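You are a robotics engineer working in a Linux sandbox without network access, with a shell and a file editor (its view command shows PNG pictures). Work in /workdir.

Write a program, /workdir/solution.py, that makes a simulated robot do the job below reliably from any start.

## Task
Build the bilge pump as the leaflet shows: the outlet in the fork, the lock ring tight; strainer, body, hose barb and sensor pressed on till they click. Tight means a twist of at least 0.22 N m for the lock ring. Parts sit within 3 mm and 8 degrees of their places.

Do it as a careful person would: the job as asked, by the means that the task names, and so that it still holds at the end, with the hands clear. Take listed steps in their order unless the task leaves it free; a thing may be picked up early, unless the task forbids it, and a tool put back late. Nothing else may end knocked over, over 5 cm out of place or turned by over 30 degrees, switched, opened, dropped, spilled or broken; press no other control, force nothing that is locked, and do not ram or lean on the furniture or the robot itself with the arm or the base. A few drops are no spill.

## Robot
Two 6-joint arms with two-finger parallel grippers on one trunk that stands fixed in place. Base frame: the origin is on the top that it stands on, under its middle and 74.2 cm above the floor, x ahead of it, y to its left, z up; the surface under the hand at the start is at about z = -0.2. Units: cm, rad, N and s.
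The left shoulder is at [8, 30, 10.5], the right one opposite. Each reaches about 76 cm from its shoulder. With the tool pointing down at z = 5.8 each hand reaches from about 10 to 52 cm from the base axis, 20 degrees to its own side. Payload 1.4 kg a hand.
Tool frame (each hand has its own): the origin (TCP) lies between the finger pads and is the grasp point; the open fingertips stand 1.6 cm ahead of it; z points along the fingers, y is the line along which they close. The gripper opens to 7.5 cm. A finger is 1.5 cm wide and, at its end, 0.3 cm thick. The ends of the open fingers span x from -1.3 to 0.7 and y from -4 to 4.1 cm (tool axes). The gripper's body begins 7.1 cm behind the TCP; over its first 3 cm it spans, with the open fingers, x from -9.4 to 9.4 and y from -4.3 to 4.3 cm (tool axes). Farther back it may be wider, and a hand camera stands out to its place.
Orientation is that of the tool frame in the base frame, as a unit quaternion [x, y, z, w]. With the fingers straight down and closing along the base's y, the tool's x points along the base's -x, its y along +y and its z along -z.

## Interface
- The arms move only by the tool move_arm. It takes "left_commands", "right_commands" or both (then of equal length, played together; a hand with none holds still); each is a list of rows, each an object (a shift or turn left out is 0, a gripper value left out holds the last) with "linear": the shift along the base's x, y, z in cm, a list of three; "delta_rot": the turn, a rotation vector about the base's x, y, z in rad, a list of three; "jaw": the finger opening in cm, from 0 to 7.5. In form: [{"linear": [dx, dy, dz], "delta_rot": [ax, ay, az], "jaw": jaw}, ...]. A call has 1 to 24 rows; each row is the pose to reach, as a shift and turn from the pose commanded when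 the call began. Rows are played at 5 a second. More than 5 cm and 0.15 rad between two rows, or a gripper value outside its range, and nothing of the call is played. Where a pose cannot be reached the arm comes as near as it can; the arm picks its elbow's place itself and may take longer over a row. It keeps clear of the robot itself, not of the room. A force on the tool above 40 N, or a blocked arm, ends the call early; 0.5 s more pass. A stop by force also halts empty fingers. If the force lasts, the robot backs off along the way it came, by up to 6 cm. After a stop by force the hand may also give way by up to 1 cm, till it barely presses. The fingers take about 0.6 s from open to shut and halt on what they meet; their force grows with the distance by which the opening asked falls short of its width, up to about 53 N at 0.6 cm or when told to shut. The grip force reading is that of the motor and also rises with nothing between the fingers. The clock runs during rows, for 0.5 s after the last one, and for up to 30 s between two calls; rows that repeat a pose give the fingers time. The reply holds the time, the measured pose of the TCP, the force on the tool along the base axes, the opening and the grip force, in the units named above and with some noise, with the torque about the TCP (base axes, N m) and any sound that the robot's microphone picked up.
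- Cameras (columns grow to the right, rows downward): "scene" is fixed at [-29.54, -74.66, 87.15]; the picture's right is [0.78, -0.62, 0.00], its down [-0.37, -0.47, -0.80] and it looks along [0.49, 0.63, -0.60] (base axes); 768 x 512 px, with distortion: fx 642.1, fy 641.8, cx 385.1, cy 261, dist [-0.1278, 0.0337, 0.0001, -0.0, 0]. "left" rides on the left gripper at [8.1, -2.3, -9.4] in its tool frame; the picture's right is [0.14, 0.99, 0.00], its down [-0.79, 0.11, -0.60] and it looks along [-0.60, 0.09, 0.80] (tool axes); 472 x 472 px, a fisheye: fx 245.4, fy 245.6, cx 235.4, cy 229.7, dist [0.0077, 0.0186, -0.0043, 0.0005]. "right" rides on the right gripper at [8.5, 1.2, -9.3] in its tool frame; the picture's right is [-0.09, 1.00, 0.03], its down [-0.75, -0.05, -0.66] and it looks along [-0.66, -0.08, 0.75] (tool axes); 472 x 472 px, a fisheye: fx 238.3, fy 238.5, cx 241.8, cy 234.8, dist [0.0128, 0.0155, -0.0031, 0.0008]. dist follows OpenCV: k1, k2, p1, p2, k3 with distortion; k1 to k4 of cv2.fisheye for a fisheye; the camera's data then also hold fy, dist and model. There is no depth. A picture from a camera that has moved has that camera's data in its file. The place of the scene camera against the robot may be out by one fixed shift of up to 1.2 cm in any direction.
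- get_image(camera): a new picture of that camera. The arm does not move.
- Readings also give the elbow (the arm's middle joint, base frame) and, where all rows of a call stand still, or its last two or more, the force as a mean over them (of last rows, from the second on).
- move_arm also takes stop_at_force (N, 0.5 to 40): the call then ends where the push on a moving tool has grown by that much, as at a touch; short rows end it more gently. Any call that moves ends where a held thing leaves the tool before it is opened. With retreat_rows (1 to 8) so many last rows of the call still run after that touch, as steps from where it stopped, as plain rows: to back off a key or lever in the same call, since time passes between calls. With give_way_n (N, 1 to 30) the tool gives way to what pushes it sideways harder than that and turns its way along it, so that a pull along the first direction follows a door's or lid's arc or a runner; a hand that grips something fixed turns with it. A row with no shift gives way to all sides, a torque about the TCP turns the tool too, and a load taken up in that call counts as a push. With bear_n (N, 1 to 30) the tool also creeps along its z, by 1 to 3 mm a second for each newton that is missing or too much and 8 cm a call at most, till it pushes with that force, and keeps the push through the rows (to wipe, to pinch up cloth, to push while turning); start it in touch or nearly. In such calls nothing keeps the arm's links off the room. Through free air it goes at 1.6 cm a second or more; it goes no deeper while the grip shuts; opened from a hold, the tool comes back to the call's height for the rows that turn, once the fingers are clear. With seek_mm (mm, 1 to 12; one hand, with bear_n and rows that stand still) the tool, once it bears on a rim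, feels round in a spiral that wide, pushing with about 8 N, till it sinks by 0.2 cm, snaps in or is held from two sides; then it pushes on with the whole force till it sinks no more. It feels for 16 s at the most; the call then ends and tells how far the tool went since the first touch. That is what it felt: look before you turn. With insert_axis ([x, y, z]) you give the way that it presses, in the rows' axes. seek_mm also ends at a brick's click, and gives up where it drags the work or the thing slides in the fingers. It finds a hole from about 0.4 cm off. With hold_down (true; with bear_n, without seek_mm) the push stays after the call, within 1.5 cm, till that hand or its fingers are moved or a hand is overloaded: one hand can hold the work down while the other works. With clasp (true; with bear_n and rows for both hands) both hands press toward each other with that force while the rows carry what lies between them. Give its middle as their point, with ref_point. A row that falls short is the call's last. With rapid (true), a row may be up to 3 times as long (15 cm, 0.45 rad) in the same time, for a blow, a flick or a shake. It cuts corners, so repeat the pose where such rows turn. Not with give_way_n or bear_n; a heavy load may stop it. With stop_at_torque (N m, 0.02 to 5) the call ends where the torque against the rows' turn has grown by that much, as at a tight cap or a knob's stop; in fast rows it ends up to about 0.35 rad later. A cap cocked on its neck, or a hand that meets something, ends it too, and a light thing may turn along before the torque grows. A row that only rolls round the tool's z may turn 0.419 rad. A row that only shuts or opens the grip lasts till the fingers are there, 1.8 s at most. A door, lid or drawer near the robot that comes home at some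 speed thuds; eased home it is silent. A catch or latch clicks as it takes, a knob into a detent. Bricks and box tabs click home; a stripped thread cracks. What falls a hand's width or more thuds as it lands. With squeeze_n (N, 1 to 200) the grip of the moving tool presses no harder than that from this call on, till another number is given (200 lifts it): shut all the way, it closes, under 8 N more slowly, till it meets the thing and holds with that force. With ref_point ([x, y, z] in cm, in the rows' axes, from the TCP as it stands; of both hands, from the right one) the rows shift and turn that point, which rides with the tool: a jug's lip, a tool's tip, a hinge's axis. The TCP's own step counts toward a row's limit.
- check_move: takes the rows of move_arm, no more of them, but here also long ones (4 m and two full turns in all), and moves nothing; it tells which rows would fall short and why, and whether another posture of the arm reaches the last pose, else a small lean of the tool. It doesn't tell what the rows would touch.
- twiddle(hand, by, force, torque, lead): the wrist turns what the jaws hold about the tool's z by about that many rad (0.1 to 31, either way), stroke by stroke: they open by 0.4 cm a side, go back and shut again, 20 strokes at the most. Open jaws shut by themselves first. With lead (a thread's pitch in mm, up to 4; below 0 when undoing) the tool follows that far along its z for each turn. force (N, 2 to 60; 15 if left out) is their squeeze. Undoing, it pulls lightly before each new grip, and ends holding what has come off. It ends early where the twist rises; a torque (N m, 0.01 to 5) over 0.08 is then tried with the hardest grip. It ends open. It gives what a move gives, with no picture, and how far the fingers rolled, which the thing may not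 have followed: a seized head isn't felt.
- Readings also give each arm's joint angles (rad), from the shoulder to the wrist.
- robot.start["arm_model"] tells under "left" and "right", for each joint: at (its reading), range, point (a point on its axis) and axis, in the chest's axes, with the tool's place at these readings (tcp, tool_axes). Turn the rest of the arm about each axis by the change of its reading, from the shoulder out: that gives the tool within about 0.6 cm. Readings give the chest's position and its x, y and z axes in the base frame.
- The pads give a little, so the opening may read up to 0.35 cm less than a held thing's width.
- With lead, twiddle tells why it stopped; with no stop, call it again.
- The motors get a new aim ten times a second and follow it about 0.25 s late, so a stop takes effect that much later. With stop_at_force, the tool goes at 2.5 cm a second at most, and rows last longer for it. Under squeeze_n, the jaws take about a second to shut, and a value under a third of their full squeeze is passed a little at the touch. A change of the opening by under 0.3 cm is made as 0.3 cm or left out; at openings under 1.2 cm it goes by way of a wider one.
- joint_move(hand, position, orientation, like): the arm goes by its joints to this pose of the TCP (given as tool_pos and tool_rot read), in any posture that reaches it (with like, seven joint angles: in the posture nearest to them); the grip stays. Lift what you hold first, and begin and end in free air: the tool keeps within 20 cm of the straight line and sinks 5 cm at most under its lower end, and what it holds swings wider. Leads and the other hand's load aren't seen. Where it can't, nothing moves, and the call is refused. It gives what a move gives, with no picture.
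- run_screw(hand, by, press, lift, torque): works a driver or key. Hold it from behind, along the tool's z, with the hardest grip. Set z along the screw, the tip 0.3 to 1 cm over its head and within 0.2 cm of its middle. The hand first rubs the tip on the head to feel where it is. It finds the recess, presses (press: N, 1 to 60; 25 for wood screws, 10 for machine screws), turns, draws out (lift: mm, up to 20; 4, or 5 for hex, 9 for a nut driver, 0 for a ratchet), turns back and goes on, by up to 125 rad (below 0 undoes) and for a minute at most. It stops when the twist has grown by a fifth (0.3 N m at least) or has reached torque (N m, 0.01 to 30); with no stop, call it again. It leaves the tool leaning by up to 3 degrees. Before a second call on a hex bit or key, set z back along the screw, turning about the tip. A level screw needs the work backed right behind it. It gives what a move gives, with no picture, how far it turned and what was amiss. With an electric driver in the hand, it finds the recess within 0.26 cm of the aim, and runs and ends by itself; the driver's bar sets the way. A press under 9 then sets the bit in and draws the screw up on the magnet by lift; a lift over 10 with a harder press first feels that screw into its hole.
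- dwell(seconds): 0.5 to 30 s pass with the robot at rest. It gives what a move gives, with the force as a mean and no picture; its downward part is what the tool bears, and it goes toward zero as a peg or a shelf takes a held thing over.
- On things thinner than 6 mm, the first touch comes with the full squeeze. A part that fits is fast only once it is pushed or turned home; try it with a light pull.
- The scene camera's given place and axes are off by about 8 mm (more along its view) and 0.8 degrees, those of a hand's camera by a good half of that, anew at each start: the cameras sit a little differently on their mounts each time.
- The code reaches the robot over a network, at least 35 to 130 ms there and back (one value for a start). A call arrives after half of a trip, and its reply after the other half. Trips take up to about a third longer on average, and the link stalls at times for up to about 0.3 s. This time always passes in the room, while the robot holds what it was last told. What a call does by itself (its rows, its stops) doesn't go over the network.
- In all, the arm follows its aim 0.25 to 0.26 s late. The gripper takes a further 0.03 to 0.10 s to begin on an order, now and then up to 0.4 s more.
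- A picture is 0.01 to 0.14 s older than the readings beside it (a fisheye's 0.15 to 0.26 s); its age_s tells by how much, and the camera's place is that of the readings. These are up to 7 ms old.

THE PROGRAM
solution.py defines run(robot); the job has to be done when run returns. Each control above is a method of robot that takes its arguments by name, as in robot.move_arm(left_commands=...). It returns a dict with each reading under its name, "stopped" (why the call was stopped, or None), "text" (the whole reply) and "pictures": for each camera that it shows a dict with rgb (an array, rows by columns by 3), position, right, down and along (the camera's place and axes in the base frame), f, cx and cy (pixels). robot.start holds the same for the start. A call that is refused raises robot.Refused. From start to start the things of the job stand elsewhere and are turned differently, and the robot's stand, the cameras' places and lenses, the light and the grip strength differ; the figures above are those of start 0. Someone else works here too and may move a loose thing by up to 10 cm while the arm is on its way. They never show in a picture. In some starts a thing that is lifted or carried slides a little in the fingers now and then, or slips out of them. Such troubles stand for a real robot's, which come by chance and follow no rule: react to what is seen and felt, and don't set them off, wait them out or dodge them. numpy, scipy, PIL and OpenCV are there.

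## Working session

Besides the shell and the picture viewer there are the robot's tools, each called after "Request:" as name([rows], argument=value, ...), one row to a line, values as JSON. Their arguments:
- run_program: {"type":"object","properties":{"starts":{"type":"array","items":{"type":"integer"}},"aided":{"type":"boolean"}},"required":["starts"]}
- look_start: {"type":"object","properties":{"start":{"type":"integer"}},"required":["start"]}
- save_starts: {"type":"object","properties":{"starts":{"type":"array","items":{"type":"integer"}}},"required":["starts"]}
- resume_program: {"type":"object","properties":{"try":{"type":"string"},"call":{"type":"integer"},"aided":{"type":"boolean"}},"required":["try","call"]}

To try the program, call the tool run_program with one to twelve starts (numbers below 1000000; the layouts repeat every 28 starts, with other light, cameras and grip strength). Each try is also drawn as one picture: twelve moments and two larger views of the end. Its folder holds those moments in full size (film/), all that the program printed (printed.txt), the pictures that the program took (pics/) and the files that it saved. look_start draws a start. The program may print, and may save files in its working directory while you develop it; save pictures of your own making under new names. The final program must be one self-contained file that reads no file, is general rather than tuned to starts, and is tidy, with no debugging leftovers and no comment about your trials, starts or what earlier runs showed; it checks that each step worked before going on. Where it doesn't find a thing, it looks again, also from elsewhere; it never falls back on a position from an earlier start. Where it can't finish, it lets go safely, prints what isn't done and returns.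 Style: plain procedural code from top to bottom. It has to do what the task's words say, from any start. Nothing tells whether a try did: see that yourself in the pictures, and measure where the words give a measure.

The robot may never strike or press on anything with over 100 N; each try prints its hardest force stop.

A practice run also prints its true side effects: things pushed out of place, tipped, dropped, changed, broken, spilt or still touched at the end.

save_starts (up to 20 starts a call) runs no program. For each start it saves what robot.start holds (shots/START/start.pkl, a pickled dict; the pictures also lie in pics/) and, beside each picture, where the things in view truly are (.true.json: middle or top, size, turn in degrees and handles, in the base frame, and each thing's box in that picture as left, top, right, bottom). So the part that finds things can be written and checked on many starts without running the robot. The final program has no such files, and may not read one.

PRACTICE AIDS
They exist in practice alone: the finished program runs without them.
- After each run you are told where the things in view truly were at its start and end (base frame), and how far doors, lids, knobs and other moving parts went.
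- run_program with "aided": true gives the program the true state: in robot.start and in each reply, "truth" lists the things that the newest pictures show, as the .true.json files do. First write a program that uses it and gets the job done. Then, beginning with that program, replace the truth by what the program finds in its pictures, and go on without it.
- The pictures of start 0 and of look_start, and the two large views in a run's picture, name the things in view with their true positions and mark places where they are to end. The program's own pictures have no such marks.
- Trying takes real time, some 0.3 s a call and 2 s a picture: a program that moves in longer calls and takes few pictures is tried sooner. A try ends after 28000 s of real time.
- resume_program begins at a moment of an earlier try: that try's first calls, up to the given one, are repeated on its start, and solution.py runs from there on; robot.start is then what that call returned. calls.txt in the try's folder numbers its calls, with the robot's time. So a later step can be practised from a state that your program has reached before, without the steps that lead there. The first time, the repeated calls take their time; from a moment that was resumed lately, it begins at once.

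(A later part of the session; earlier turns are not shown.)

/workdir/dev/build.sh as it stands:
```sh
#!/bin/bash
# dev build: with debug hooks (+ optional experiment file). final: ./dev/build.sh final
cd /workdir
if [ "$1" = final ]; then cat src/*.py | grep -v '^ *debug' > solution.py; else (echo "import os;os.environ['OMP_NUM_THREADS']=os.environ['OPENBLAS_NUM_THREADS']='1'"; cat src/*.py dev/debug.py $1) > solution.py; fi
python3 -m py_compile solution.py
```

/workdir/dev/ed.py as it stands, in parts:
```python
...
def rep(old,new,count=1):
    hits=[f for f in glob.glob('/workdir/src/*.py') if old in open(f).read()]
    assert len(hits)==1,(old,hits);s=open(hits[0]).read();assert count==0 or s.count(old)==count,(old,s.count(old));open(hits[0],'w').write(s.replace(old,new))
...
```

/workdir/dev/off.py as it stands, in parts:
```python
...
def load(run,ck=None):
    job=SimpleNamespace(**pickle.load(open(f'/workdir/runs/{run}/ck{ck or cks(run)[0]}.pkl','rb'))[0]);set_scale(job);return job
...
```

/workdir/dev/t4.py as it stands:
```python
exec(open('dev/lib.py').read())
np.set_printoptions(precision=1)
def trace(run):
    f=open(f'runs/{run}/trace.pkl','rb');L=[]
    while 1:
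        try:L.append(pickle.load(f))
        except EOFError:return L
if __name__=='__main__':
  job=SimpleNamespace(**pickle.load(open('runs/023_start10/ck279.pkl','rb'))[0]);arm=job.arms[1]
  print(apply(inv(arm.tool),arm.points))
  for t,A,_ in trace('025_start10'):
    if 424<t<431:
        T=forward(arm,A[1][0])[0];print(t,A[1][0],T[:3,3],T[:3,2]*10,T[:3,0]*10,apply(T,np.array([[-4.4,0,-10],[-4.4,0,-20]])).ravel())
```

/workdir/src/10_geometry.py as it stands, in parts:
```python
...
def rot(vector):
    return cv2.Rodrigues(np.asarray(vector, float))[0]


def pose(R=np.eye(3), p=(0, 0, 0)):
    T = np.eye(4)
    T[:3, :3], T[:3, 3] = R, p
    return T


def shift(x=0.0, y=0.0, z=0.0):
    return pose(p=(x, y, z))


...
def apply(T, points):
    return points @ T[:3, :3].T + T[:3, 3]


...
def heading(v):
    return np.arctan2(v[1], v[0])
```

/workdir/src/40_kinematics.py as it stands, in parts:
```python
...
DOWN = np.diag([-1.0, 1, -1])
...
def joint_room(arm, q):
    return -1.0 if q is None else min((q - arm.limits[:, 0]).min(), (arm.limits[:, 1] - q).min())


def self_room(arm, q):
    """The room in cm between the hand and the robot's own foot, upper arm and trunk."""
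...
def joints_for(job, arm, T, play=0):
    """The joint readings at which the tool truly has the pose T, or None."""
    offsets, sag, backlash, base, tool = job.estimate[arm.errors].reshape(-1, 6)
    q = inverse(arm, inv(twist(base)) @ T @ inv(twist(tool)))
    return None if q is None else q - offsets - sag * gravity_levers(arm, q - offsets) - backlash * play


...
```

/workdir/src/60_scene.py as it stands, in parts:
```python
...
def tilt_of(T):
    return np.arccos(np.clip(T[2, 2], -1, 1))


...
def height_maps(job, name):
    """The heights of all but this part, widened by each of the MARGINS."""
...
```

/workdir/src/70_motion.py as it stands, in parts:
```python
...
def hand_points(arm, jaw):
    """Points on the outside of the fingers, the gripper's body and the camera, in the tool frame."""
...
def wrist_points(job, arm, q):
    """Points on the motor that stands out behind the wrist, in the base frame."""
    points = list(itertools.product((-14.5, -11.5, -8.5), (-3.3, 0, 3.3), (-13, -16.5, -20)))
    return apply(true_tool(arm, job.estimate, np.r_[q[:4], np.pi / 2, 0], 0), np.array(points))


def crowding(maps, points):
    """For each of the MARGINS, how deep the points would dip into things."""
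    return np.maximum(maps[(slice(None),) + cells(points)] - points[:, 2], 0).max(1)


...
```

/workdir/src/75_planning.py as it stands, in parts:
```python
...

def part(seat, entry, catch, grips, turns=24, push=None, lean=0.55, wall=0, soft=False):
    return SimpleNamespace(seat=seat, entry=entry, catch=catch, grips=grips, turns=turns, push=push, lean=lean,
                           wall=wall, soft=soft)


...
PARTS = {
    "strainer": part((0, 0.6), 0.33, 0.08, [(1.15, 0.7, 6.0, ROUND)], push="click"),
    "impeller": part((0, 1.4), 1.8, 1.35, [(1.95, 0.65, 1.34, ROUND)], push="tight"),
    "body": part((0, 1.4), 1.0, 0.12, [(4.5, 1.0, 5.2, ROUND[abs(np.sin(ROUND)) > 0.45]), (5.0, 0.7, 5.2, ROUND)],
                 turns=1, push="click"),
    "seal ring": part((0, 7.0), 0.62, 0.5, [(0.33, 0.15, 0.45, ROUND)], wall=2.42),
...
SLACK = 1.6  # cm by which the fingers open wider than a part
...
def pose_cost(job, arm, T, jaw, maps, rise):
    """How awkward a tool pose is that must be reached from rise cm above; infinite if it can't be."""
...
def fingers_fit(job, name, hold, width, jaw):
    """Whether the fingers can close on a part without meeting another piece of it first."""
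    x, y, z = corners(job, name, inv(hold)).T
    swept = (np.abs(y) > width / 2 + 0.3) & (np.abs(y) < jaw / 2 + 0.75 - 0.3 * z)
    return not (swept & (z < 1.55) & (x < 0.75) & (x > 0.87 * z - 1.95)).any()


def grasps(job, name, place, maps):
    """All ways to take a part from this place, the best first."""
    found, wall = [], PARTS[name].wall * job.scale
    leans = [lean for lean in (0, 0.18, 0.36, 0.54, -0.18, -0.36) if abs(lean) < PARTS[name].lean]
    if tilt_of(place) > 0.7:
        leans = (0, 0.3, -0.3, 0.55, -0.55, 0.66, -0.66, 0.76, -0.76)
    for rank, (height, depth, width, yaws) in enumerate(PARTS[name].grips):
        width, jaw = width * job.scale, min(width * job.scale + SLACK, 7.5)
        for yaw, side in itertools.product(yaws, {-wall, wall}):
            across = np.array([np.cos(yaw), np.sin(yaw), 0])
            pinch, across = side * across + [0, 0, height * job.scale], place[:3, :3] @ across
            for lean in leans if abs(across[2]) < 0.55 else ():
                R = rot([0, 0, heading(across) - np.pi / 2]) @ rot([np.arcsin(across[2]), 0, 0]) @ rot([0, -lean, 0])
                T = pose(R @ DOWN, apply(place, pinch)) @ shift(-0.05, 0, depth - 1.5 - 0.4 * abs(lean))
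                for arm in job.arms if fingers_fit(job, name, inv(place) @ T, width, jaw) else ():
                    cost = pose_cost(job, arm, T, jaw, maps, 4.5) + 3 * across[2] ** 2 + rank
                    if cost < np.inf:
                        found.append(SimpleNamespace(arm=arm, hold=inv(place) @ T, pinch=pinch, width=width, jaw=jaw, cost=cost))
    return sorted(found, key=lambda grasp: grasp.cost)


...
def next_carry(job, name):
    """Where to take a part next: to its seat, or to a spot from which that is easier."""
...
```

```bash
cd /workdir && cat src/80_steps.py
```

```text
# ---------------------------------------------------------------- looking round

# Poses of the left arm: distance from its foot, bearing, height, lean and roll. The right one mirrors them.
SURVEY = [(32, -0.35, 19, 0.35, -0.35), (32, -0.84, 19, 0.35, 0), (24, -0.96, 16, 0.14, 0.7), (19, -1.13, 16, 0.05, -0.44),
          (15, -0.35, 15.5, 0.03, 0), (18, 0.75, 16, 0.05, 0.17), (28, 0.4, 18, 0.3, 0), (28, 0, 17, 0.17, -1.05)]
SECOND_SURVEY = [(30, 0.7, 18, 0.3, 0.6), (34, 0.1, 19, 0.45, 0.3), (34, -0.6, 19, 0.45, 0.7), (30, -1.0, 18, 0.3, -0.9),
                 (22, -0.6, 16, 0.1, -1.7), (20, -1.2, 16, 0.05, 1.4), (26, -0.2, 16, 0.1, 1.7)]
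REST = (20, 0.25, 17, 0.12, 0)


def survey_joints(arm, distance, bearing, height, lean, roll):
    T = upright(arm.points[0] * [1, 1, 0], bearing * arm.side) @ pose(rot([0, -lean, 0]), (distance, 0, height))
    return inverse(arm, T @ pose(rot([0, 0, roll * arm.side]) @ DOWN))


def look_round(job, arm, stops):
    """Views of the table from above, with the hand's camera."""
    park(job)
    pictures = []
    for stop in stops:
        follow(job, arm, [survey_joints(arm, *stop)], jaw=7.5)
        pictures.append(take_picture(job, arm))
    follow(job, arm, [arm.rest])
    if arm.wood is None:
        calibrate_camera(arm, pictures)
    return [make_view(arm, picture) for picture in pictures]


def survey(job):
    """Finds the plate and the parts, and maps the table."""
    views, found = [], False
    for stops in (SURVEY, SECOND_SURVEY):
        views += [view for arm in job.arms for view in look_round(job, arm, stops)]
        found = found or find_plate(job, views)
        names = ("cartridge", "sensor", "strainer", "body", "lock ring", "seal ring", "insert", "hose barb", "impeller")
        if found and all([name in job.places or find_part(job, name, views, 0.3) for name in names]):
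            break
    if not found:
        raise Setback("the plate is not to be seen")
    map_clutter(job, views)


def seek(job, name):
    """Looks for a missing part: from where the hands are, then from one place after another."""
    views = [look(job, arm) for arm in job.arms]
    if find_part(job, name, views, 0.4):
        return
    for stops, least in ((SURVEY, 0.32), (SECOND_SURVEY, 0.25)):
        for arm in job.arms:
            views += look_round(job, arm, stops)
            if find_part(job, name, views, least + 0.05):
                return
        if find_part(job, name, views, least, 0.12):
            return
    raise Setback("it is not to be seen")


def sight_part(job, view, name, sigma=0.5):
    """Refines the place of a loose part; tells whether it is still about where it was."""
    place = job.places[name]
    for guess, wobble in ((settled(job, name, place), 0.01), (place, 0.1)):
        found = fit_loose(job, view, name, [guess], sigma, wobble)
        debug_fit("part " + name, view, [(job.shapes[name], found)], found.place[:3, 3] - place[:3, 3], corners(job, name, found.place)[:, 2].min() - job.estimate[2], tilt_of(found.place))
        if found.score > 0.15 and found.edges > 0.52:
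            job.places[name] = found.place
            return True
    return False


def check_neighbours(job, view, name):
    """Notes the new place of any other part that has been moved from or to the surroundings of this one."""
    eye = inv(camera_pose(view, job.estimate))
    for other in sorted(set(job.places) - {name}):
        points = apply(eye, corners(job, other, job.places[other])[::8])
        near = np.linalg.norm(job.places[other][:2, 3] - job.places[name][:2, 3]) < 16
        if near and in_sight(view, view.hand + placed(surroundings(job, other), eye), points, 2).mean() > 0.8:
            place = job.places[other]
            if fit_loose(job, view, other, [place], 0.6).score < 0.1 and not find_part(job, other, [view], 0.3):
                job.places[other] = place


# ---------------------------------------------------------------- taking and putting down

def holding(name, grasp, T):
    """What is known of a part that has the pose T in the tool's frame."""
    return SimpleNamespace(name=name, pose=T, taken=T, pinch=apply(T, grasp.pinch), width=grasp.width, jaw=grasp.jaw)


def pick(job, name, grasp):
    """Takes a part with this grasp, after two looks from close above it; tells whether it came up."""
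    arm, planned = grasp.arm, job.places[name]
    travel(job, arm, shift(z=4.5) @ planned @ grasp.hold, 7.5)
    for height, jaw in ((2.2, grasp.jaw), (0.6, None)):
        view = look(job, arm)
        sight_plate(job, view)
        if not sight_part(job, view, name):
            find_part(job, name, [view], 0.3)
            raise Setback("it is no longer where it was")
        if np.linalg.norm(untwist(inv(planned) @ job.places[name]) * [1, 1, 1, 5, 5, 5]) > 2:
            raise Setback("it has moved")
        T = job.places[name] @ grasp.hold
        if jaw:
            check_neighbours(job, view, name)
            if pose_cost(job, arm, T, jaw, height_maps(job, name), 0) > max(grasp.cost + 6, 10):
                raise Setback("there is no room for the hand")
        reach(job, arm, shift(z=height + 1.6) @ T, jaw=jaw)
        reach(job, arm, shift(z=height) @ T)
    pinch = apply(inv(grasp.hold), grasp.pinch)
    reach(job, arm, shift(z=0.05) @ T, 0.3)
    line_up(job, arm, pinch, apply(T, pinch), 0, 0.1)
    job.handled.add(name)
    for squeeze in (3, 3) if PARTS[name].soft else (200,):
        grip(job, arm, 0, squeeze)
    if PARTS[name].soft and arm.jaw > grasp.width + 0.4:  # caught by its flange
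        grip(job, arm, grasp.jaw)
        dip(job, arm, -0.3)
        grip(job, arm, 0, 3)
    debug("gripped", name, arm.jaw, grasp.width, job.reply[arm.name + "_gripper_force"], debug_truth(job, 0, name))
    if abs(arm.jaw - grasp.width) > min(0.6, 0.6 * grasp.width):
        job.mishaps.append(T)
        raise Setback("the fingers did not close on it")
    held = inv(tool_pose(job, arm)) @ job.places.pop(name)
    arm.held = holding(name, grasp, shift(y=-apply(held, grasp.pinch)[1]) @ held)
    return lift(job, arm)


def sight_held(job, arm, least=0.3):
    """Finds how the part lies in the fingers, and returns the view."""
    held, view = arm.held, look(job, arm)
    scenery = placed(surroundings(job, held.name), inv(camera_pose(view, job.estimate)))
    A, fits = adjoint(inv(held.taken) @ shift(*held.pinch)), []
    squash = np.clip(0.985 - arm.jaw / held.width, 0, 0.18) * PARTS[held.name].soft
    shape = placed(job.shapes[held.name], pose(np.eye(3) - squash * np.outer(held.taken[1, :3], held.taken[1, :3])))
    for sigmas in ((0.2, 0.08, 0.2, 0.008, 0.015, 0.015), (0.6, 0.2, 0.6, 0.06, 0.2, 0.1)):
        cov = A @ spread(*sigmas) @ A.T
        if squash:  # its size in the picture tells little about its distance
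            ray = np.r_[unit((inv(held.taken) @ arm.mount)[:3, 3]), 0, 0, 0]
            cov = inv(inv(cov) + np.outer(ray, ray) / (0.2 * sigmas[0]) ** 2)
        fits.append(fit(view, shape, [inv(arm.mount) @ held.taken], cov, view.hand, scenery))
    slid = fits[1].score > 1.15 * fits[0].score
    found = fits[int(slid)]
    debug_fit("held " + held.name, view, [(shape, found)], untwist(inv(held.taken) @ arm.mount @ found.pose), arm.jaw, "SLID" * int(slid))
    if found.edges < least or arm.jaw < 0.5 * held.width:
        raise Setback("it is not held as it should be")
    held.pose = arm.mount @ found.pose
    if slid:
        slide, held.taken = untwist(shift(*-held.pinch) @ held.pose @ inv(held.taken) @ shift(*held.pinch)), held.pose
        if least and np.linalg.norm(slide * [1, 1, 1, 2, 2, 0]) > 0.55:
            raise Setback("it has slid in the fingers")
    view.hand = view.hand + placed(shape, found.pose)
    return view


def gap(job, arm, T):
    """How far the held part is above where it would be at the tool pose T."""
    debug("   gap", ((tool_pose(job, arm) - T) @ arm.held.pose)[:3, 3], job.reply[arm.name + "_wrist_force"][2], debug_truth(job, 0, arm.held.name))
    return ((tool_pose(job, arm) - T) @ arm.held.pose)[2, 3]


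def draw_up(job, arm, height):
    """Raises the tool by this much, or as far as the arm can."""
    T = tool_pose(job, arm)
    for rise in np.arange(height, 0, -1):
        if joint_room(arm, joints_for(job, arm, shift(z=rise) @ T)) > 0.025:
            reach(job, arm, shift(z=rise) @ T)
            break


def release(job, arm, jaw):
    """Opens the fingers this far and draws them up."""
    relax(job, arm)
    grip(job, arm, jaw)
    arm.held = None
    draw_up(job, arm, 3)


def lift(job, arm):
    """Lifts the held part and tells whether it came up. One that sits fast on the pump is pressed home and let go."""
    name, T = arm.held.name, tool_pose(job, arm)
    offset = off_seat(job, name, T @ arm.held.pose)
    if np.linalg.norm(offset) > 2 or not holds_fast(job, arm):
        draw_up(job, arm, 4)
        return True
    if PARTS[name].push:
        press(job, arm, shift(z=-offset[2]) @ T)
    job.places[name] = tool_pose(job, arm) @ arm.held.pose
    release(job, arm, arm.held.jaw - 0.5)
    return False


def put_down(job, arm, goal, rest):
    """Sets the held part on the table at the goal; from there it settles into the pose rest."""
    name = arm.held.name
    travel(job, arm, shift(z=2.5) @ goal @ inv(arm.held.pose))
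    sight_plate(job, sight_held(job, arm, 0))
    T = shift(z=job.estimate[2] - corners(job, name, goal)[:, 2].min()) @ goal @ inv(arm.held.pose)
    for height in np.arange(0.5, -1, -0.25):
        reach(job, arm, shift(z=height) @ T)
        if gap(job, arm, T) > height + (0.25 if height < 0.1 else 0.6):
            break
    job.places[name] = rest
    release(job, arm, arm.held.jaw - 0.5)


# ---------------------------------------------------------------- fitting a part

def aim_at_seat(job, arm):
    """The tool pose that puts the held part in its seat, from one picture of both."""
    name, view = arm.held.name, sight_held(job, arm)
    found = sight_plate(job, view)
    seat = (camera_pose(view, job.estimate) @ found.pose if found else plate_pose(job.estimate)) @ seat_pose(job, name)
    debug_fit("plate", view, [(pump_solids(job), found)], untwist(inv(plate_pose(job.estimate) @ seat_pose(job, name)) @ seat), job.scale)
    debug("   offset", untwist(inv(seat) @ tool_pose(job, arm) @ arm.held.pose)[:3], debug_truth(job, view, name))
    yaw, turns = heading((inv(seat) @ tool_pose(job, arm) @ arm.held.pose)[:, 0]), PARTS[name].turns
    if turns < 3:
        yaw = round(yaw * turns / (2 * np.pi)) * 2 * np.pi / turns
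    return seat @ upright((0, 0, 0), yaw) @ inv(arm.held.pose)


def stir(job, arm, T):
    """Rubs the held part round under a light push, ever harder, and tells whether it slipped off the rim that held it up."""
    point, height = arm.held.pose[:3, 3], gap(job, arm, T)
    for force, yaw in ((1.3, 0), (2, 0.025), (2.6, -0.025), (3.1, 0.05), (3.5, -0.05)):
        q = posture(job, arm, shift(z=height) @ T @ arm.held.pose @ upright((0, 0, 0), yaw) @ inv(arm.held.pose))
        forces = [(force * np.cos(angle), force * np.sin(angle), -4) for angle in 3 * force + np.arange(7)]
        debug("   stir", force)
        play(job, arm, [pushing(arm, q, point, push) for push in forces + [(0, 0, -4)]])
        if np.linalg.norm(apply(tool_pose(job, arm) - T, point)[:2]) > 0.45:
            break
        if gap(job, arm, T) < height - 0.2:
            return True
    return False


def lower(job, arm, T, catch):
    """Lowers the held part to catch above the tool pose T; tells whether it got there."""
    height, step, rubber = gap(job, arm, T), 0.55, PARTS[arm.held.name].soft or PARTS[arm.held.name].wall
    while height > catch + 0.15:
        goal = max(height - step, catch - 0.25)
        reach(job, arm, shift(z=goal) @ T, 0.4)
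        if gap(job, arm, T) > max(goal + 0.25, catch + 0.15) and (rubber or not stir(job, arm, T)):
            return False
        height, step = gap(job, arm, T), 0.8 if goal > 2.5 else 0.55
    return True


def press(job, arm, T):
    """Pushes the held part down ever harder, until it clicks or is home; tells whether it is."""
    point, clicks = arm.held.pose[:3, 3], job.clicks
    start, push = shift(z=-gap(job, arm, T)) @ tool_pose(job, arm), PARTS[arm.held.name].push
    for force in (9, 15, 19, 23, 26, 29, 32):
        play(job, arm, [pushing(arm, posture(job, arm, shift(z=max(gap(job, arm, T), -0.4)) @ start), point, (0, 0, -force))] * 2)
        if job.clicks > clicks or push == "tight" and gap(job, arm, T) < -0.1:
            break
    follow(job, arm, [posture(job, arm, shift(z=max(gap(job, arm, T), 0)) @ start)])
    return gap(job, arm, T) < 0.2


def holds_fast(job, arm):
    """Whether the held part stays down under a light pull."""
    T = tool_pose(job, arm)
    reach(job, arm, shift(z=0.7) @ T)
    return gap(job, arm, T) < 0.35


def install(job, arm, goal):
    """Brings the held part into its seat and lets go of it."""
    name, clicks = arm.held.name, job.clicks
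    entry, catch, push = PARTS[name].entry * job.scale, PARTS[name].catch * job.scale, PARTS[name].push
    travel(job, arm, shift(z=entry + 1.2) @ goal @ inv(arm.held.pose))
    T = aim_at_seat(job, arm)
    for ahead, aside in ((0, 0), (0, 0), (0.12, 0), (-0.12, 0), (0, 0.11), (0, -0.11), (0.22, 0), (-0.22, 0)):
        reach(job, arm, shift(z=entry + 0.4) @ T)
        T = aim_at_seat(job, arm)
        T = shift(*rot([0, 0, heading((T - T @ arm.mount)[:, 3])]) @ [ahead, aside, 0]) @ T
        point = arm.held.pose[:3, 3]
        line_up(job, arm, point, apply(shift(z=entry) @ T, point), 0.25, 0.05)
        dip(job, arm, 0.45)
        if not lower(job, arm, T, catch) and not holds_fast(job, arm):
            continue
        home = not push or job.clicks > clicks or press(job, arm, T)
        if job.clicks > clicks or home and (push != "click" or holds_fast(job, arm)):
            job.places[name], job.clicks = T @ arm.held.pose, max(job.clicks, clicks + (push == "click"))
            release(job, arm, arm.held.jaw - 0.5)
            return
    raise Setback("it does not go in")


def seated(job, arm, name, tilt=0.12):
    """Whether a picture shows the part in its seat, tilted by no more than this."""
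    view = look(job, arm)
    plate = sight_plate(job, view)
    plate = plate.pose if plate else inv(camera_pose(view, job.estimate)) @ plate_pose(job.estimate)
    seat, scenery = plate @ seat_pose(job, name), placed(pump_solids(job), plate)
    found = fit(view, job.shapes[name], [seat], spread(0.3, 0.3, 0.3, 0.03, 0.03, 0.01), view.hand, scenery)
    error = inv(seat) @ found.pose
    debug_fit("seated " + name, view, [(job.shapes[name], found)], untwist(error), debug_truth(job, view, name))
    job.places[name] = camera_pose(view, job.estimate) @ found.pose
    return found.score > 0.12 and np.linalg.norm(middle(job, name, found.pose - seat)) < 0.3 and tilt_of(error) < tilt


def straddle(job, name, grasp, above):
    """Brings the open fingers round a part that is this far above its seat."""
    hold = shift(z=above) @ seat_pose(job, name) @ grasp.hold
    travel(job, grasp.arm, shift(z=4.5) @ plate_pose(job.estimate) @ hold, grasp.jaw + 0.6)
    reach(job, grasp.arm, shift(z=2) @ plate_pose(job.estimate) @ hold)
    sight_plate(job, look(job, grasp.arm))
    reach(job, grasp.arm, plate_pose(job.estimate) @ hold)


def centre_ring(job, arm):
    """Closes the fingers lightly on the body, from one side after another, till the seal ring lies flat round its lip."""
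    body = plate_pose(job.estimate) @ shift(z=0.7) @ seat_pose(job, "body")
    options, lines = grasps(job, "body", body, height_maps(job, "seal ring")), []
    for attempt in range(6 if options else 0):
        grasp = min(options, key=lambda option: option.cost + 2 * (option.arm is not arm)
                    + sum(8 * 0.25 ** age * (option.hold[:3, 1] @ line) ** 2 for age, line in enumerate(lines)))
        arm, lines = grasp.arm, [grasp.hold[:3, 1]] + lines
        straddle(job, "body", grasp, 0.7)
        grip(job, arm, 0, 10)
        debug("   centre", heading(grasp.hold[:, 1]), arm.jaw, debug_truth(job, 0, "seal ring"))
        release(job, arm, 7.5)
        if attempt and seated(job, arm, "seal ring", 0.045):
            break
    return arm


# ---------------------------------------------------------------- screwing the lock ring down

PITCH, STEP, TIGHT = 0.28, np.pi / 12, 0.5  # cm a turn, rad a move, N m


def best_stroke(job, ring):
    """The grasp on the ring from which it can be turned farthest, and by how many steps."""
    maps, strokes = height_maps(job, "lock ring"), []
    for grasp in grasps(job, "lock ring", ring, maps):
        costs = [pose_cost(job, grasp.arm, ring @ upright((0, 0, -0.5), -k * STEP) @ grasp.hold, 7.5, maps, 1) for k in range(10)]
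        strokes += [(max(costs[:steps + 1]) - 0.3 * steps, steps, grasp) for steps in range(2, 10)]
    cost, steps, grasp = min(strokes, key=lambda stroke: stroke[0], default=(np.inf, 0, None))
    if cost == np.inf:
        raise Setback("there is no room to turn it")
    return grasp, steps


def twisting(arm):
    """The clockwise twist of the wrist beyond its own friction, in N m."""
    return (arm.side * (arm.q[5] - arm.aim[5]) - FRICTION[5]) * STIFFNESS[5] / 100


def tighten(job):
    """Turns the lock ring down, stroke by stroke, until it is tight."""
    name, turned = "lock ring", 0
    top = PARTS[name].catch * job.scale - 0.15
    grasp, steps = best_stroke(job, plate_pose(job.estimate) @ shift(z=top) @ seat_pose(job, name))
    arm = grasp.arm

    def at(angle):
        height = max(top - PITCH * (turned + angle) / (2 * np.pi), 0) - 0.1
        return plate_pose(job.estimate) @ seat_pose(job, name) @ upright((0, 0, height), -angle) @ grasp.hold

    straddle(job, name, grasp, top - 0.1)
    while turned < 30:
        grip(job, arm, 0)
        if abs(arm.jaw - grasp.width) > 0.4:
            raise Setback("the fingers did not close on it")
        angle = 0
        while angle < steps * STEP - 0.01 and twisting(arm) < TIGHT:
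            pace = 0.25 if twisting(arm) > 0.35 * TIGHT else 0.5 if turned + angle > 9 else 1
            angle = min(angle + pace * STEP, steps * STEP)
            reach(job, arm, at(angle), 4)
            debug("   turn", turned + angle, twisting(arm), job.reply[arm.name + "_torque"][2], untwist(inv(at(angle)) @ tool_pose(job, arm))[:3], debug_truth(job, 0, name))
        if twisting(arm) >= TIGHT:
            release(job, arm, 7.5)
            return arm
        relax(job, arm)
        grip(job, arm, 7.5)
        turned += angle
        follow(job, arm, [posture(job, arm, at(back)) for back in np.linspace(angle, 0, 2 * steps + 1)[1:]])
    raise Setback("its thread does not take")


# ---------------------------------------------------------------- the job

def in_the_way(job, name, place, margin):
    """The other loose part that is nearest to this one at this place, if it is within the margin."""
    points = corners(job, name, place)[::3, None, :2]
    gaps = {other: np.linalg.norm(corners(job, other, T)[::3, :2] - points, axis=2).min()
            for other, T in job.places.items() if other != name}
    return [other for other in sorted(gaps, key=gaps.get) if gaps[other] < margin]


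def hemmed_in(job):
    """The parts that are much easier to take now than once the pump has grown beside them."""
    names = []
    for i, name in enumerate(PARTS):
        if name in set(job.places) - job.handled and np.linalg.norm(job.places[name][:2, 3] - job.estimate[:2]) < 15:
            grown = SimpleNamespace(**dict(vars(job), built={other: seat_pose(job, other) for other in list(PARTS)[:i]}, places={}))
            now, later = (min([grasp.cost for grasp in grasps(job, name, job.places[name], height_maps(state, name))] + [20])
                          for state in (job, grown))
            names += [name] * int(later > now + 3)
    return names


def feasible(job, name, carry):
    return all(reachable(job, carry.grasp.arm, T @ carry.grasp.hold) for T in (job.places[name], carry.goal))


def move_aside(job, names):
    """Puts the first of these parts that can be moved on a free spot."""
    for name in names:
        maps, place = height_maps(job, name), job.places[name]
        rest = (tilt_of(place), -heading(-place[2])) if tilt_of(place) > 0.7 else (0, 0)
        for carry in carries_to_table(job, name, grasps(job, name, place, maps), height_maps(job, None), *rest):
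            if feasible(job, name, carry):
                if pick(job, name, carry.grasp):
                    put_down(job, carry.grasp.arm, carry.goal, carry.rest)
                return True
    return False


def finish(job, arm, name):
    """Does what is left to do with a part that has been let go on its seat, and checks that it sits there."""
    if name == "seal ring":
        arm = centre_ring(job, arm)
    if name == "lock ring":
        arm = tighten(job)
    clicked = PARTS[name].push == "click" and job.clicks > clicks_due(job)
    if not (seated(job, arm, name) or clicked):
        raise Setback("it does not sit as it should")
    return True


def fit_part(job, name):
    """One carry of a part towards its seat; tells whether it sits there now."""
    if name not in job.places:
        seek(job, name)
    if name == "seal ring" and np.linalg.norm(off_seat(job, name, job.places[name])[:2]) < 0.35:
        return finish(job, job.arms[0], name)
    seat = plate_pose(job.estimate) @ seat_pose(job, name)
    if PARTS[name].seat[1] < 2 and move_aside(job, in_the_way(job, name, seat, 0.8)):
        return False
    if name == "body" and move_aside(job, hemmed_in(job)):
        return False
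    for _ in range(10):
        carry = next_carry(job, name)
        if not carry.grasp or feasible(job, name, carry):
            break
    debug("=====", name, carry.grasp and carry.grasp.arm.name, carry.cost, job.places[name][:3, 3], None if carry.rest is None else (carry.rest[:2, 3], tilt_of(carry.goal)))
    if carry.cost > 10 and move_aside(job, in_the_way(job, name, job.places[name], 3) + in_the_way(job, name, seat, 3)):
        return False
    if not carry.grasp:
        del job.places[name]
        raise Setback("there is no way to take it")
    arm = carry.grasp.arm
    if pick(job, name, carry.grasp):
        if carry.rest is not None:
            put_down(job, arm, carry.goal, carry.rest)
            return False
        install(job, arm, carry.goal)
    return finish(job, arm, name)


def clicks_due(job):
    return sum(PARTS[name].push == "click" for name in job.built)


def press_again(job):
    """Presses on what is built for as long as a click is missing."""
    stack = [name for name in ("strainer", "body", "cartridge", "lock ring") if name in job.built]
    for name in stack[-1:] * 2 + [name for name in ("hose barb", "sensor") if name in job.built]:
        seat = plate_pose(job.estimate) @ seat_pose(job, name)
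        for grasp in grasps(job, name, seat, height_maps(job, name))[:1] if job.clicks < clicks_due(job) else ():
            straddle(job, name, grasp, 0)
            grip(job, grasp.arm, 0)
            grasp.arm.held = holding(name, grasp, inv(grasp.hold))
            press(job, grasp.arm, tool_pose(job, grasp.arm))
            release(job, grasp.arm, grasp.jaw)


def free_hand(job, arm):
    """Gets a hand clear after a setback: what it holds goes back on the table."""
    held = arm.held
    if held and arm.jaw > 0.5 * held.width and lift(job, arm):
        grasp = SimpleNamespace(arm=arm, hold=inv(held.pose), jaw=held.jaw, cost=0)
        for rest in [(0, 0)] + RESTS[held.name]:
            for carry in carries_to_table(job, held.name, [grasp], height_maps(job, None), *rest):
                if reachable(job, arm, carry.goal @ grasp.hold):
                    return put_down(job, arm, carry.goal, carry.rest)
    if arm.jaw < 7:
        release(job, arm, min(arm.jaw + 1.2, 7.5))
        grip(job, arm, 7.5)


def recover(job):
    for arm in job.arms:
        for _ in range(3):
            try:
                free_hand(job, arm)
                break
            except (Setback, job.robot.Refused) as setback:
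                print("Freeing the", arm.name, "hand:", setback)


def build_in(job, name):
    """Fits a part, trying again after setbacks unless the same one keeps coming."""
    setbacks = []
    for _ in range(14):
        debug_checkpoint(job, name)
        try:
            press_again(job)
            if fit_part(job, name):
                job.built[name] = seat_pose(job, name)
                del job.places[name]
                return
        except (Setback, job.robot.Refused) as setback:
            print("The " + name + ":", setback)
            debug("SETBACK", name, setback)
            recover(job)
            setbacks.append(str(setback))
            if setbacks.count(str(setback)) > 3:
                break
    raise Setback("the " + name + " could not be fitted")


def run(robot):
    arms = [make_arm(robot.start, name, 5 + i * ERROR_SIGMAS.size) for i, name in enumerate(("left", "right"))]
    for arm in arms:
        arm.rest = survey_joints(arm, *REST)
    sigmas = np.r_[5, 5, 0.8, 0.3, 0.04, ERROR_SIGMAS.ravel(), ERROR_SIGMAS.ravel()]
    job = SimpleNamespace(robot=robot, arms=arms, places={}, built={}, handled=set(), mishaps=[], clicks=0, clutter=None,
                          estimate=np.zeros(len(sigmas)), cov=np.diag(sigmas ** 2))
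    job.estimate[2] = -0.4
    set_scale(job)
    debug_resume(job)
    try:
        survey(job)
        for name in PARTS:
            build_in(job, name)
        press_again(job)
    except (Setback, robot.Refused) as setback:
        print("Stopped:", setback)
        recover(job)
    try:
        park(job)
    except (Setback, robot.Refused) as setback:
        print("The hands could not be drawn back:", setback)
    missing = [name for name in PARTS if name not in job.built]
    if missing:
        print("Not fitted:", ", ".join(missing))
    if job.clicks < clicks_due(job):
        print("A part has popped off and has not clicked home again.")
    elif not missing:
        print("The pump is built.")
```

```bash
cd /workdir && cat src/40_kinematics.py dev/off.py dev/ed.py
```

```text
# ---------------------------------------------------------------- arms and their calibration
# The joint readings are off by errors that are learnt from pictures of the plate. The estimate
# holds the plate (x, y, z, yaw), the log of the scale, and five rows of six errors for each arm:
# joint offsets, sag, backlash, the twist of its base and the twist of its tool.

JOINTS = [0, 1, 3, 4, 5, 6]
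DOWN = np.diag([-1.0, 1, -1])
ERROR_SIGMAS = np.array([[0.02, 0.02, 0.02, 0.04, 0.04, 0.04], [1e-4, 0.02, 0.02, 0.02, 0.01, 1e-4], [0.002] * 6,
                         [0.4] * 3 + [0.007] * 3, [0.06] * 3 + [0.004] * 3])


def frame_of(axes, position):
    u, _, v = np.linalg.svd(np.array(axes, float).T)
    return pose(u @ v, position)


def camera_reading(picture):
    return frame_of([picture["right"], picture["down"], picture["along"]], picture["position"])


def make_arm(start, name, first_error):
    model, chest = start["arm_model"][name], np.array(start["chest position"])
    at, limits, points, axes = (np.array(model[key])[JOINTS] for key in ("at", "range", "point", "axis"))
    tool = frame_of(model["tool_axes"], model["tcp"] + chest)
    mount = inv(tool) @ camera_reading(start["pictures"][name])
    return SimpleNamespace(name=name, side=1 if name == "left" else -1, at=at, limits=limits, points=points + chest,
                           axes=unit(axes), tool=tool, given_mount=mount, mount=mount, gains=np.ones(3), wood=None,
                           errors=slice(first_error, first_error + ERROR_SIGMAS.size), q=at.copy(), aim=at.copy(),
                           play=np.zeros(6), jaw=start[name + "_gripper_width"], held=None, adrift=False)


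def forward(arm, q):
    """The tool's pose and Jacobian at these joint angles."""
    T, axes, points = np.eye(4), [], []
    for axis, point, angle in zip(arm.axes, arm.points, q - arm.at):
        axes.append(T[:3, :3] @ axis)
        points.append(apply(T, point))
        R = rot(axis * angle)
        T = T @ pose(R, point - R @ point)
    T = T @ arm.tool
    return T, np.vstack([np.cross(axes, T[:3, 3] - points).T, np.transpose(axes)])


def angle_about(axis, a, b):
    return np.arctan2(np.linalg.det([axis, a, b]), a @ b - (axis @ a) * (axis @ b))


def inverse(arm, T):
    """The joint angles of a tool pose, or None beyond the arm's length."""
    base, shoulder, elbow, wrist, p4, p5 = arm.points
    up, pitch_axis, _, _, yaw_axis, roll_axis = arm.axes
    centre = p5 + roll_axis * ((p4 - p5) @ roll_axis)
    motion = T @ inv(arm.tool)
    swing = angle_about(up, centre - base, apply(motion, centre) - base)
    back = rot(-up * swing)
    M, normal = back @ motion[:3, :3], np.cross(pitch_axis, [roll_axis, back @ motion[:3, :3] @ roll_axis])
    new_yaw_axis = unit(normal[1]) * np.sign(normal[0] @ yaw_axis)
    pitch = angle_about(pitch_axis, yaw_axis, new_yaw_axis)
    pitched = rot(pitch_axis * pitch)
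    span = back @ (apply(motion, centre) - base) + base + pitched @ (wrist - centre) - shoulder
    upper, fore = elbow - shoulder, wrist - elbow
    cosine = (span @ span - upper @ upper - fore @ fore) / (2 * np.sqrt((upper @ upper) * (fore @ fore)))
    if abs(cosine) > 1:
        return None
    bend = np.arccos(cosine) - angle_about(pitch_axis, upper, fore)
    lean = angle_about(pitch_axis, upper + rot(pitch_axis * bend) @ fore, span)
    return arm.at + [swing, lean, bend, pitch - lean - bend,
                     angle_about(yaw_axis, roll_axis, pitched.T @ M @ roll_axis),
                     angle_about(roll_axis, M.T @ new_yaw_axis, yaw_axis)]


def joint_room(arm, q):
    return -1.0 if q is None else min((q - arm.limits[:, 0]).min(), (arm.limits[:, 1] - q).min())


def self_room(arm, q):
    """The room in cm between the hand and the robot's own foot, upper arm and trunk."""
    base, shoulder, elbow = arm.points[:3]
    swing, lean = (rot(axis * angle) for axis, angle in zip(arm.axes[:2], q - arm.at))
    upper = base + (shoulder - base + np.outer((0, 0.2, 0.4), lean @ (elbow - shoulder))) @ swing.T
    body = np.vstack([base, upper, np.outer((3, 6.3, 11, 16, 21), [0, 0, 1])])
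    hand = np.array([(-0.7, 3.5, -1.5), (-0.7, -3.5, -1.5), (0, 5.1, -5.3), (0, -5.1, -5.3), (-6.9, 4.1, -5.5),
                     (-6.9, -4.1, -5.5), (-4, 0, -15.5), (-5, 0, -24), arm.given_mount[:3, 3] + [0, 0, 2.2]])
    distances = np.linalg.norm(apply(forward(arm, q)[0], hand)[:, None] - body, axis=2)
    distances -= [3.8, 3.8, 2.6, 2.6, 3.6, 3.6, 1.2, 1.2, 1.2]
    return (distances.min(1) - [2.5, 2.5, 2, 2, 2.8, 2.8, 3.5, 3, 1.5]).min()


def gravity_levers(arm, q):
    T, J = forward(arm, q)
    weight = T[:3, :3] @ [-4.4, 0, -14]
    return (J[2] + J[3] * weight[1] - J[4] * weight[0]) / 30


def true_tool(arm, estimate, q, play):
    offsets, sag, backlash, base, tool = estimate[arm.errors].reshape(-1, 6)
    return twist(base) @ forward(arm, q + offsets + sag * gravity_levers(arm, q) + backlash * play)[0] @ twist(tool)


def tool_pose(job, arm):
    return true_tool(arm, job.estimate, arm.q, arm.play)


def joints_for(job, arm, T, play=0):
    """The joint readings at which the tool truly has the pose T, or None."""
    offsets, sag, backlash, base, tool = job.estimate[arm.errors].reshape(-1, 6)
    q = inverse(arm, inv(twist(base)) @ T @ inv(twist(tool)))
    return None if q is None else q - offsets - sag * gravity_levers(arm, q - offsets) - backlash * play


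def plate_pose(estimate):
    return upright(estimate[:3], estimate[3])


def camera_pose(view, estimate):
    return true_tool(view.arm, estimate, view.q, view.play) @ view.arm.mount


def plate_in_view(job, view):
    """Where a view should show the plate, the Jacobian of that by the estimate, and its noise."""
    def predict(estimate):
        T = inv(camera_pose(view, estimate)) @ plate_pose(estimate)
        return pose(T[:3, :3], T[:3, 3] * job.scale / np.exp(estimate[4]))

    T, J = predict(job.estimate), np.zeros((6, len(job.estimate)))
    for i in np.r_[0:5, view.arm.errors]:
        J[:, i] = untwist(inv(T) @ predict(job.estimate + 1e-5 * np.eye(len(job.estimate))[i])) / 1e-5
    A = adjoint(inv(T))
    return T, J, A @ spread(0.05, 0.05, 0.05, 0.003, 0.003, 0.003) @ A.T


def learn(job, view, sighting):
    """One Kalman step on the estimate from a sighting of the plate."""
    prior = job.estimate
    for _ in range(3):
        T, J, noise = plate_in_view(job, view)
        gain = job.cov @ J.T @ np.linalg.inv(J @ job.cov @ J.T + noise + sighting.cov)
        job.estimate = prior + gain @ (untwist(inv(T) @ sighting.pose) + J @ (job.estimate - prior))
    job.cov = job.cov - gain @ J @ job.cov
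    job.cov = (job.cov + job.cov.T) / 2


__name__='x';exec(open('/workdir/dev/t4.py').read())
import json
np.set_printoptions(precision=2,legacy='1.25')
def debug_fit(*a):pass
def debug_truth(*a):pass
def cks(run):return sorted(int(f.split('ck')[-1][:-4]) for f in glob.glob(f'/workdir/runs/{run}/ck*.pkl'))
def load(run,ck=None):
    job=SimpleNamespace(**pickle.load(open(f'/workdir/runs/{run}/ck{ck or cks(run)[0]}.pkl','rb'))[0]);set_scale(job);return job
def pics(run):return list(zip([int(l.split()[0]) for l in open(f'/workdir/runs/{run}/calls.txt') if 'get_image' in l],[f for n,f in pics_(run)]))
def pics_(run):return sorted((int(os.path.basename(f).split('_')[0]),f) for f in glob.glob(f'/workdir/runs/{run}/pics/*.png') if 'scene' not in f and '/000_' not in f)
def view_of(job,f,jaw=7.5):
    arm=job.arms['right' in f];p=json.load(open(f[:-4]+'.json'));p['rgb']=cv2.imread(f)[...,::-1].copy();p['play']=np.zeros(6);arm.jaw=jaw
    return make_view(arm,p)
import glob
def rep(old,new,count=1):
    hits=[f for f in glob.glob('/workdir/src/*.py') if old in open(f).read()]
    assert len(hits)==1,(old,hits);s=open(hits[0]).read();assert count==0 or s.count(old)==count,(old,s.count(old));open(hits[0],'w').write(s.replace(old,new))
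def fun(name,new):
    "replace a whole top-level function"
    hits=[f for f in glob.glob('/workdir/src/*.py') if '\ndef '+name+'(' in open(f).read()];assert len(hits)==1,name
    s=open(hits[0]).read();a=s.index('\ndef '+name+'(')+1;b=s.find('\n\n\n',a)
    open(hits[0],'w').write(s[:a]+(new.strip('\n')+(s[b:] if b>0 else '\n') if new else s[b+3:]))
```

```bash
cd /workdir && cat > tmp/a.py <<'E'
exec(open('dev/off.py').read())
job=load('030_start12',149)
for a in job.arms:a.adrift=False
name='seal ring';place=job.places[name];print(place[:3,3],job.estimate[:5]);job.mishaps=[]
maps=height_maps(job,name)
for g in grasps(job,name,place,maps)[:8]:
    T=place@g.hold
    print(g.arm.name,round(g.cost,2),T[:3,3],T[:3,2],[round(self_room(g.arm,joints_for(job,g.arm,shift(z=h)@T)),2) for h in(0,2.2,4.5)],joints_for(job,g.arm,T))
arm=job.arms[1];wall=PARTS[name].wall*job.scale
height,depth,width,yaws=PARTS[name].grips[0];jaw=width+SLACK
for yaw,side in itertools.product(yaws,{-wall,wall}):
    across=np.array([np.cos(yaw),np.sin(yaw),0]);pinch,across=side*across+[0,0,height],place[:3,:3]@across
    for lean in(.54,.7,.85):
        R = rot([0, 0, heading(across) - np.pi / 2]) @ rot([np.arcsin(across[2]), 0, 0]) @ rot([0, -lean, 0])
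        T = pose(R @ DOWN, apply(place, pinch)) @ shift(-0.05, 0, depth - 1.5 - 0.4 * abs(lean))
        q=joints_for(job,arm,T);q2=joints_for(job,arm,shift(z=4.5)@T)
        if q is not None:print(lean,T[:3,3],T[:3,2],round(joint_room(arm,q),2),round(joint_room(arm,q2),2),fingers_fit(job,name,inv(place)@T,width,jaw),crowding(maps,apply(T,hand_points(arm,jaw))),crowding(maps,wrist_points(job,arm,q)),pose_cost(job,arm,T,jaw,maps,4.5))
E
OMP_NUM_THREADS=1 python3 tmp/a.py; cat > tmp/b.py <<'E'
import pickle,numpy as np,glob
for s in range(28):
    t=pickle.load(open(f'/workdir/shots/{s}/th.pkl','rb'))
    if s==0:print(type(t),list(t)[:3] if not isinstance(t,dict) else list(t.items())[:2])
E
python3 tmp/b.py
```

```text
[14.23 29.29 -0.46] [25.86  5.27 -0.53 -1.46 -0.07]
left 5.87 [16.32 30.15  1.24] [-0.09  0.16 -0.98] [1.36, 0.37, -0.07] [ 0.42 -0.3   2.6   0.97  1.65 -0.58]
left 8.3 [15.39 27.37  1.2 ] [-0.  0. -1.] [1.15, 0.01, -0.43] [ 0.03 -0.48  2.66  0.95  1.54  0.6 ]
left 10.6 [16.32 28.43  1.24] [-0.09 -0.16 -0.98] [0.95, -0.22, -0.67] [-0.32 -0.33  2.62  0.97  1.43  0.76]
left 12.56 [15.85 30.85  1.2 ] [ 0.  0. -1.] [0.6, -0.04, -0.12] [ 0.18 -0.48  2.66  0.95  1.54 -0.56]
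left 13.66 [16.2  30.37  1.2 ] [ 0.  0. -1.] [0.69, -0.52, -0.98] [ 0.27 -0.5   2.67  0.96  1.54 -0.73]
left 13.75 [16.47 29.58  1.24] [-0.05  0.17 -0.98] [0.79, -0.48, -1.01] [ 0.54 -0.35  2.63  0.97  1.66 -0.71]
left 13.92 [15.85 27.74  1.2 ] [-0.  0. -1.] [0.69, -0.54, -1.01] [-0.06 -0.49  2.66  0.96  1.54  0.77]
left 14.72 [16.47 29.09  1.25] [ 0.    0.18 -0.98] [0.54, -0.54, -0.99] [-0.04 -0.65  2.7   1.06  1.72  1.57]
0.85 [12.03 30.62  1.02] [ 0.65  0.38 -0.66] 0.31 -1.0 False [12.18 12.28 12.28 12.28] [0. 0. 0. 0.] inf
0.7 [14.47 26.84  1.15] [ 0.56  0.32 -0.76] 0.62 0.41 True [ 8.68  9.22 10.69 10.69] [0. 0. 0. 0.] inf
0.85 [14.28 26.73  1.02] [ 0.65  0.38 -0.66] 0.83 0.72 False [ 9.38  9.9   9.9  12.18] [0. 0. 0. 0.] inf
0.7 [11.92 30.17  1.15] [ 0.46  0.46 -0.76] 0.59 -1.0 True [10.6  11.98 11.98 13.89] [0. 0. 0. 0.] inf
0.85 [11.76 30.01  1.02] [ 0.53  0.53 -0.66] 0.97 0.85 False [12.28 12.28 13.13 13.93] [0. 0. 0. 0.] inf
0.54 [15.27 27.17  1.24] [ 0.36  0.36 -0.86] 0.52 -1.0 True [8.06 8.06 8.06 8.62] [0. 0. 0. 0.] inf
0.7 [15.1  26.99  1.15] [ 0.46  0.46 -0.76] 0.9 0.73 True [6.84 8.68 8.68 9.22] [0. 0. 0. 0.] inf
0.85 [14.94 26.83  1.02] [ 0.53  0.53 -0.66] 1.01 1.01 False [9.38 9.38 9.38 9.9 ] [0. 0. 0. 0.] inf
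0.7 [11.77 29.54  1.15] [ 0.32  0.56 -0.76] 0.92 0.77 True [11.98 11.98 12.97 13.89] [0. 0. 0. 0.] inf
0.85 [11.66 29.35  1.02] [ 0.38  0.65 -0.66] 1.16 1.12 False [12.28 12.28 13.14 13.93] [0. 0. 0. 0.] inf
0.54 [15.79 27.51  1.24] [ 0.26  0.45 -0.86] 0.66 0.3 True [0.   0.   2.11 8.06] [0. 0. 0. 0.] inf
0.7 [15.66 27.3   1.15] [ 0.32  0.56 -0.76] 1.05 0.89 False [0.   0.17 0.77 8.68] [0. 0. 0. 0.] 3.7833617030590103
0.85 [15.55 27.1   1.02] [ 0.38  0.65 -0.66] 1.22 1.21 False [1.19 2.09 5.24 9.38] [0. 0. 0. 0.] inf
0.54 [11.86 29.14  1.24] [ 0.13  0.5  -0.86] 0.56 -1.0 True [10.17 11.71 12.82 13.85] [0. 0. 0. 0.] inf
0.7 [11.79 28.9   1.15] [ 0.17  0.62 -0.76] 1.07 0.91 True [10.6  11.98 12.97 13.89] [0. 0. 0. 0.] inf
0.85 [11.74 28.68  1.02] [ 0.19  0.73 -0.66] 1.3 1.25 False [11.09 12.28 13.14 13.93] [0. 0. 0. 0.] inf
0.54 [16.2  27.98  1.24] [ 0.13  0.5  -0.86] 0.67 0.3 True [0.   0.   0.   6.32] [0. 0. 0. 0.] inf
0.7 [16.13 27.74  1.15] [ 0.17  0.62 -0.76] 1.1 0.94 True [0.   0.   0.   2.72] [0. 0. 0. 0.] 1.413396327068857
0.85 [16.08 27.52  1.02] [ 0.19  0.73 -0.66] 1.32 1.28 False [1.19 1.19 1.19 4.58] [0. 0. 0. 0.] inf
0.54 [11.98 28.53  1.24] [ 0.    0.51 -0.86] 0.68 0.31 True [ 6.32  9.25 12.42 13.85] [0. 0. 0. 0.] inf
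0.7 [11.98 28.28  1.15] [ 0.    0.64 -0.76] 1.1 0.94 True [ 6.49  8.3  12.47 13.89] [0. 0. 0. 0.] inf
0.85 [11.98 28.06  1.02] [ 0.    0.75 -0.66] 1.33 1.28 False [ 4.82  6.83 10.5  13.93] [0. 0. 0. 0.] inf
0.54 [16.47 28.53  1.24] [ 0.    0.51 -0.86] 0.54 -1.0 True [0. 0. 0. 0.] [0. 0. 0. 0.] inf
0.7 [16.47 28.28  1.15] [ 0.    0.64 -0.76] 1.06 0.9 True [0. 0. 0. 0.] [0. 0. 0. 0.] 1.0099765695501344
0.85 [16.47 28.06  1.02] [ 0.    0.75 -0.66] 1.29 1.25 False [1.19 1.19 1.19 1.19] [0. 0. 0. 0.] inf
0.54 [12.25 27.98  1.24] [-0.13  0.5  -0.86] 0.65 0.26 True [ 6.32  8.33  9.88 13.85] [0. 0. 0. 0.] inf
0.7 [12.32 27.74  1.15] [-0.17  0.62 -0.76] 1.04 0.89 True [ 4.56  4.62  7.15 13.89] [0. 0. 0. 0.] inf
0.85 [12.38 27.52  1.02] [-0.19  0.73 -0.66] 1.21 1.21 False [ 1.87  4.58  4.58 13.93] [0. 0. 0. 0.] inf
0.7 [16.66 28.9   1.15] [-0.17  0.62 -0.76] 0.91 0.74 True [0.   0.   0.   2.24] [0. 0. 0. 0.] 1.4267331221779096
0.85 [16.72 28.68  1.02] [-0.19  0.73 -0.66] 1.15 1.12 False [1.19 1.19 1.19 1.87] [0. 0. 0. 0.] inf
0.54 [12.66 27.51  1.24] [-0.26  0.45 -0.86] 0.5 -1.0 True [ 4.95  7.42  9.88 11.62] [0. 0. 0. 0.] inf
0.7 [12.79 27.29  1.15] [-0.32  0.56 -0.76] 0.89 0.72 False [2.24 2.24 4.56 9.69] [0. 0. 0. 0.] inf
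0.85 [12.9  27.1   1.02] [-0.38  0.65 -0.66] 1.0 0.99 False [1.87 1.87 1.87 1.87] [0. 0. 0. 0.] inf
0.7 [16.68 29.54  1.15] [-0.32  0.56 -0.76] 0.54 -1.0 True [0.   0.   2.24 2.24] [0. 0. 0. 0.] inf
0.85 [16.79 29.35  1.02] [-0.38  0.65 -0.66] 0.95 0.82 False [1.19 1.19 1.19 1.87] [0. 0. 0. 0.] inf
0.7 [13.35 26.99  1.15] [-0.46  0.46 -0.76] 0.59 0.35 True [2.24 2.24 2.24 2.24] [0. 0. 0. 0.] inf
0.85 [13.51 26.83  1.02] [-0.53  0.53 -0.66] 0.82 0.69 False [1.19 1.19 1.19 1.87] [0. 0. 0. 0.] inf
<class 'dict'> [('impeller', {'name': 'impeller', 'centre': [19.5, 14.2, 1.0], 'size': [3.3, 3.3, 2.5], 'yaw': 77.0, 'tilt': 0, 'foot_top_z': [-0.2, 2.3]}), ('seal ring', {'name': 'seal ring', 'centre': [29.8, 26.7, 0.1], 'size': [5.0, 5.0, 0.6], 'yaw': 150.0, 'tilt': 0, 'foot_top_z': [-0.2, 0.4]})]
```

```bash
cd /workdir && cat > tmp/e.py <<'E'
exec(open('dev/ed.py').read())
rep('push=None, lean=0.55, wall=0','push=None, lean=0.75, wall=0')
rep('''    leans = [lean for lean in (0, 0.18, 0.36, 0.54, -0.18, -0.36) if abs(lean) < PARTS[name].lean]
    if tilt_of(place) > 0.7:
        leans = (0, 0.3, -0.3, 0.55, -0.55, 0.66, -0.66, 0.76, -0.76)
''','''    leans = {lean: 2 * (lean > 0.6) for lean in (0, 0.18, 0.36, 0.54, 0.7, -0.18, -0.36) if abs(lean) < PARTS[name].lean}
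    if tilt_of(place) > 0.7:
        leans = dict.fromkeys((0, 0.3, -0.3, 0.55, -0.55, 0.66, -0.66, 0.76, -0.76), 0)
''')
rep('+ 3 * across[2] ** 2 + rank\n','+ 3 * across[2] ** 2 + rank + leans[lean]\n')
E
python3 tmp/e.py; cat > tmp/a.py <<'E'
exec(open('dev/off.py').read())
job=load('030_start12',149)
for a in job.arms:a.adrift=False
name='seal ring';job.mishaps=[]
c=next_carry(job,name);print(c.cost,c.grasp.arm.name,c.grasp.hold,c.rest)
E
OMP_NUM_THREADS=1 python3 tmp/a.py; : > dev/resume.txt; dev/build.sh
```

```text
4.421411124590142 right [[ 0.   -1.    0.    2.25]
 [-0.76  0.    0.64 -1.01]
 [-0.64  0.   -0.76  1.59]
 [ 0.    0.    0.    1.  ]] None
```

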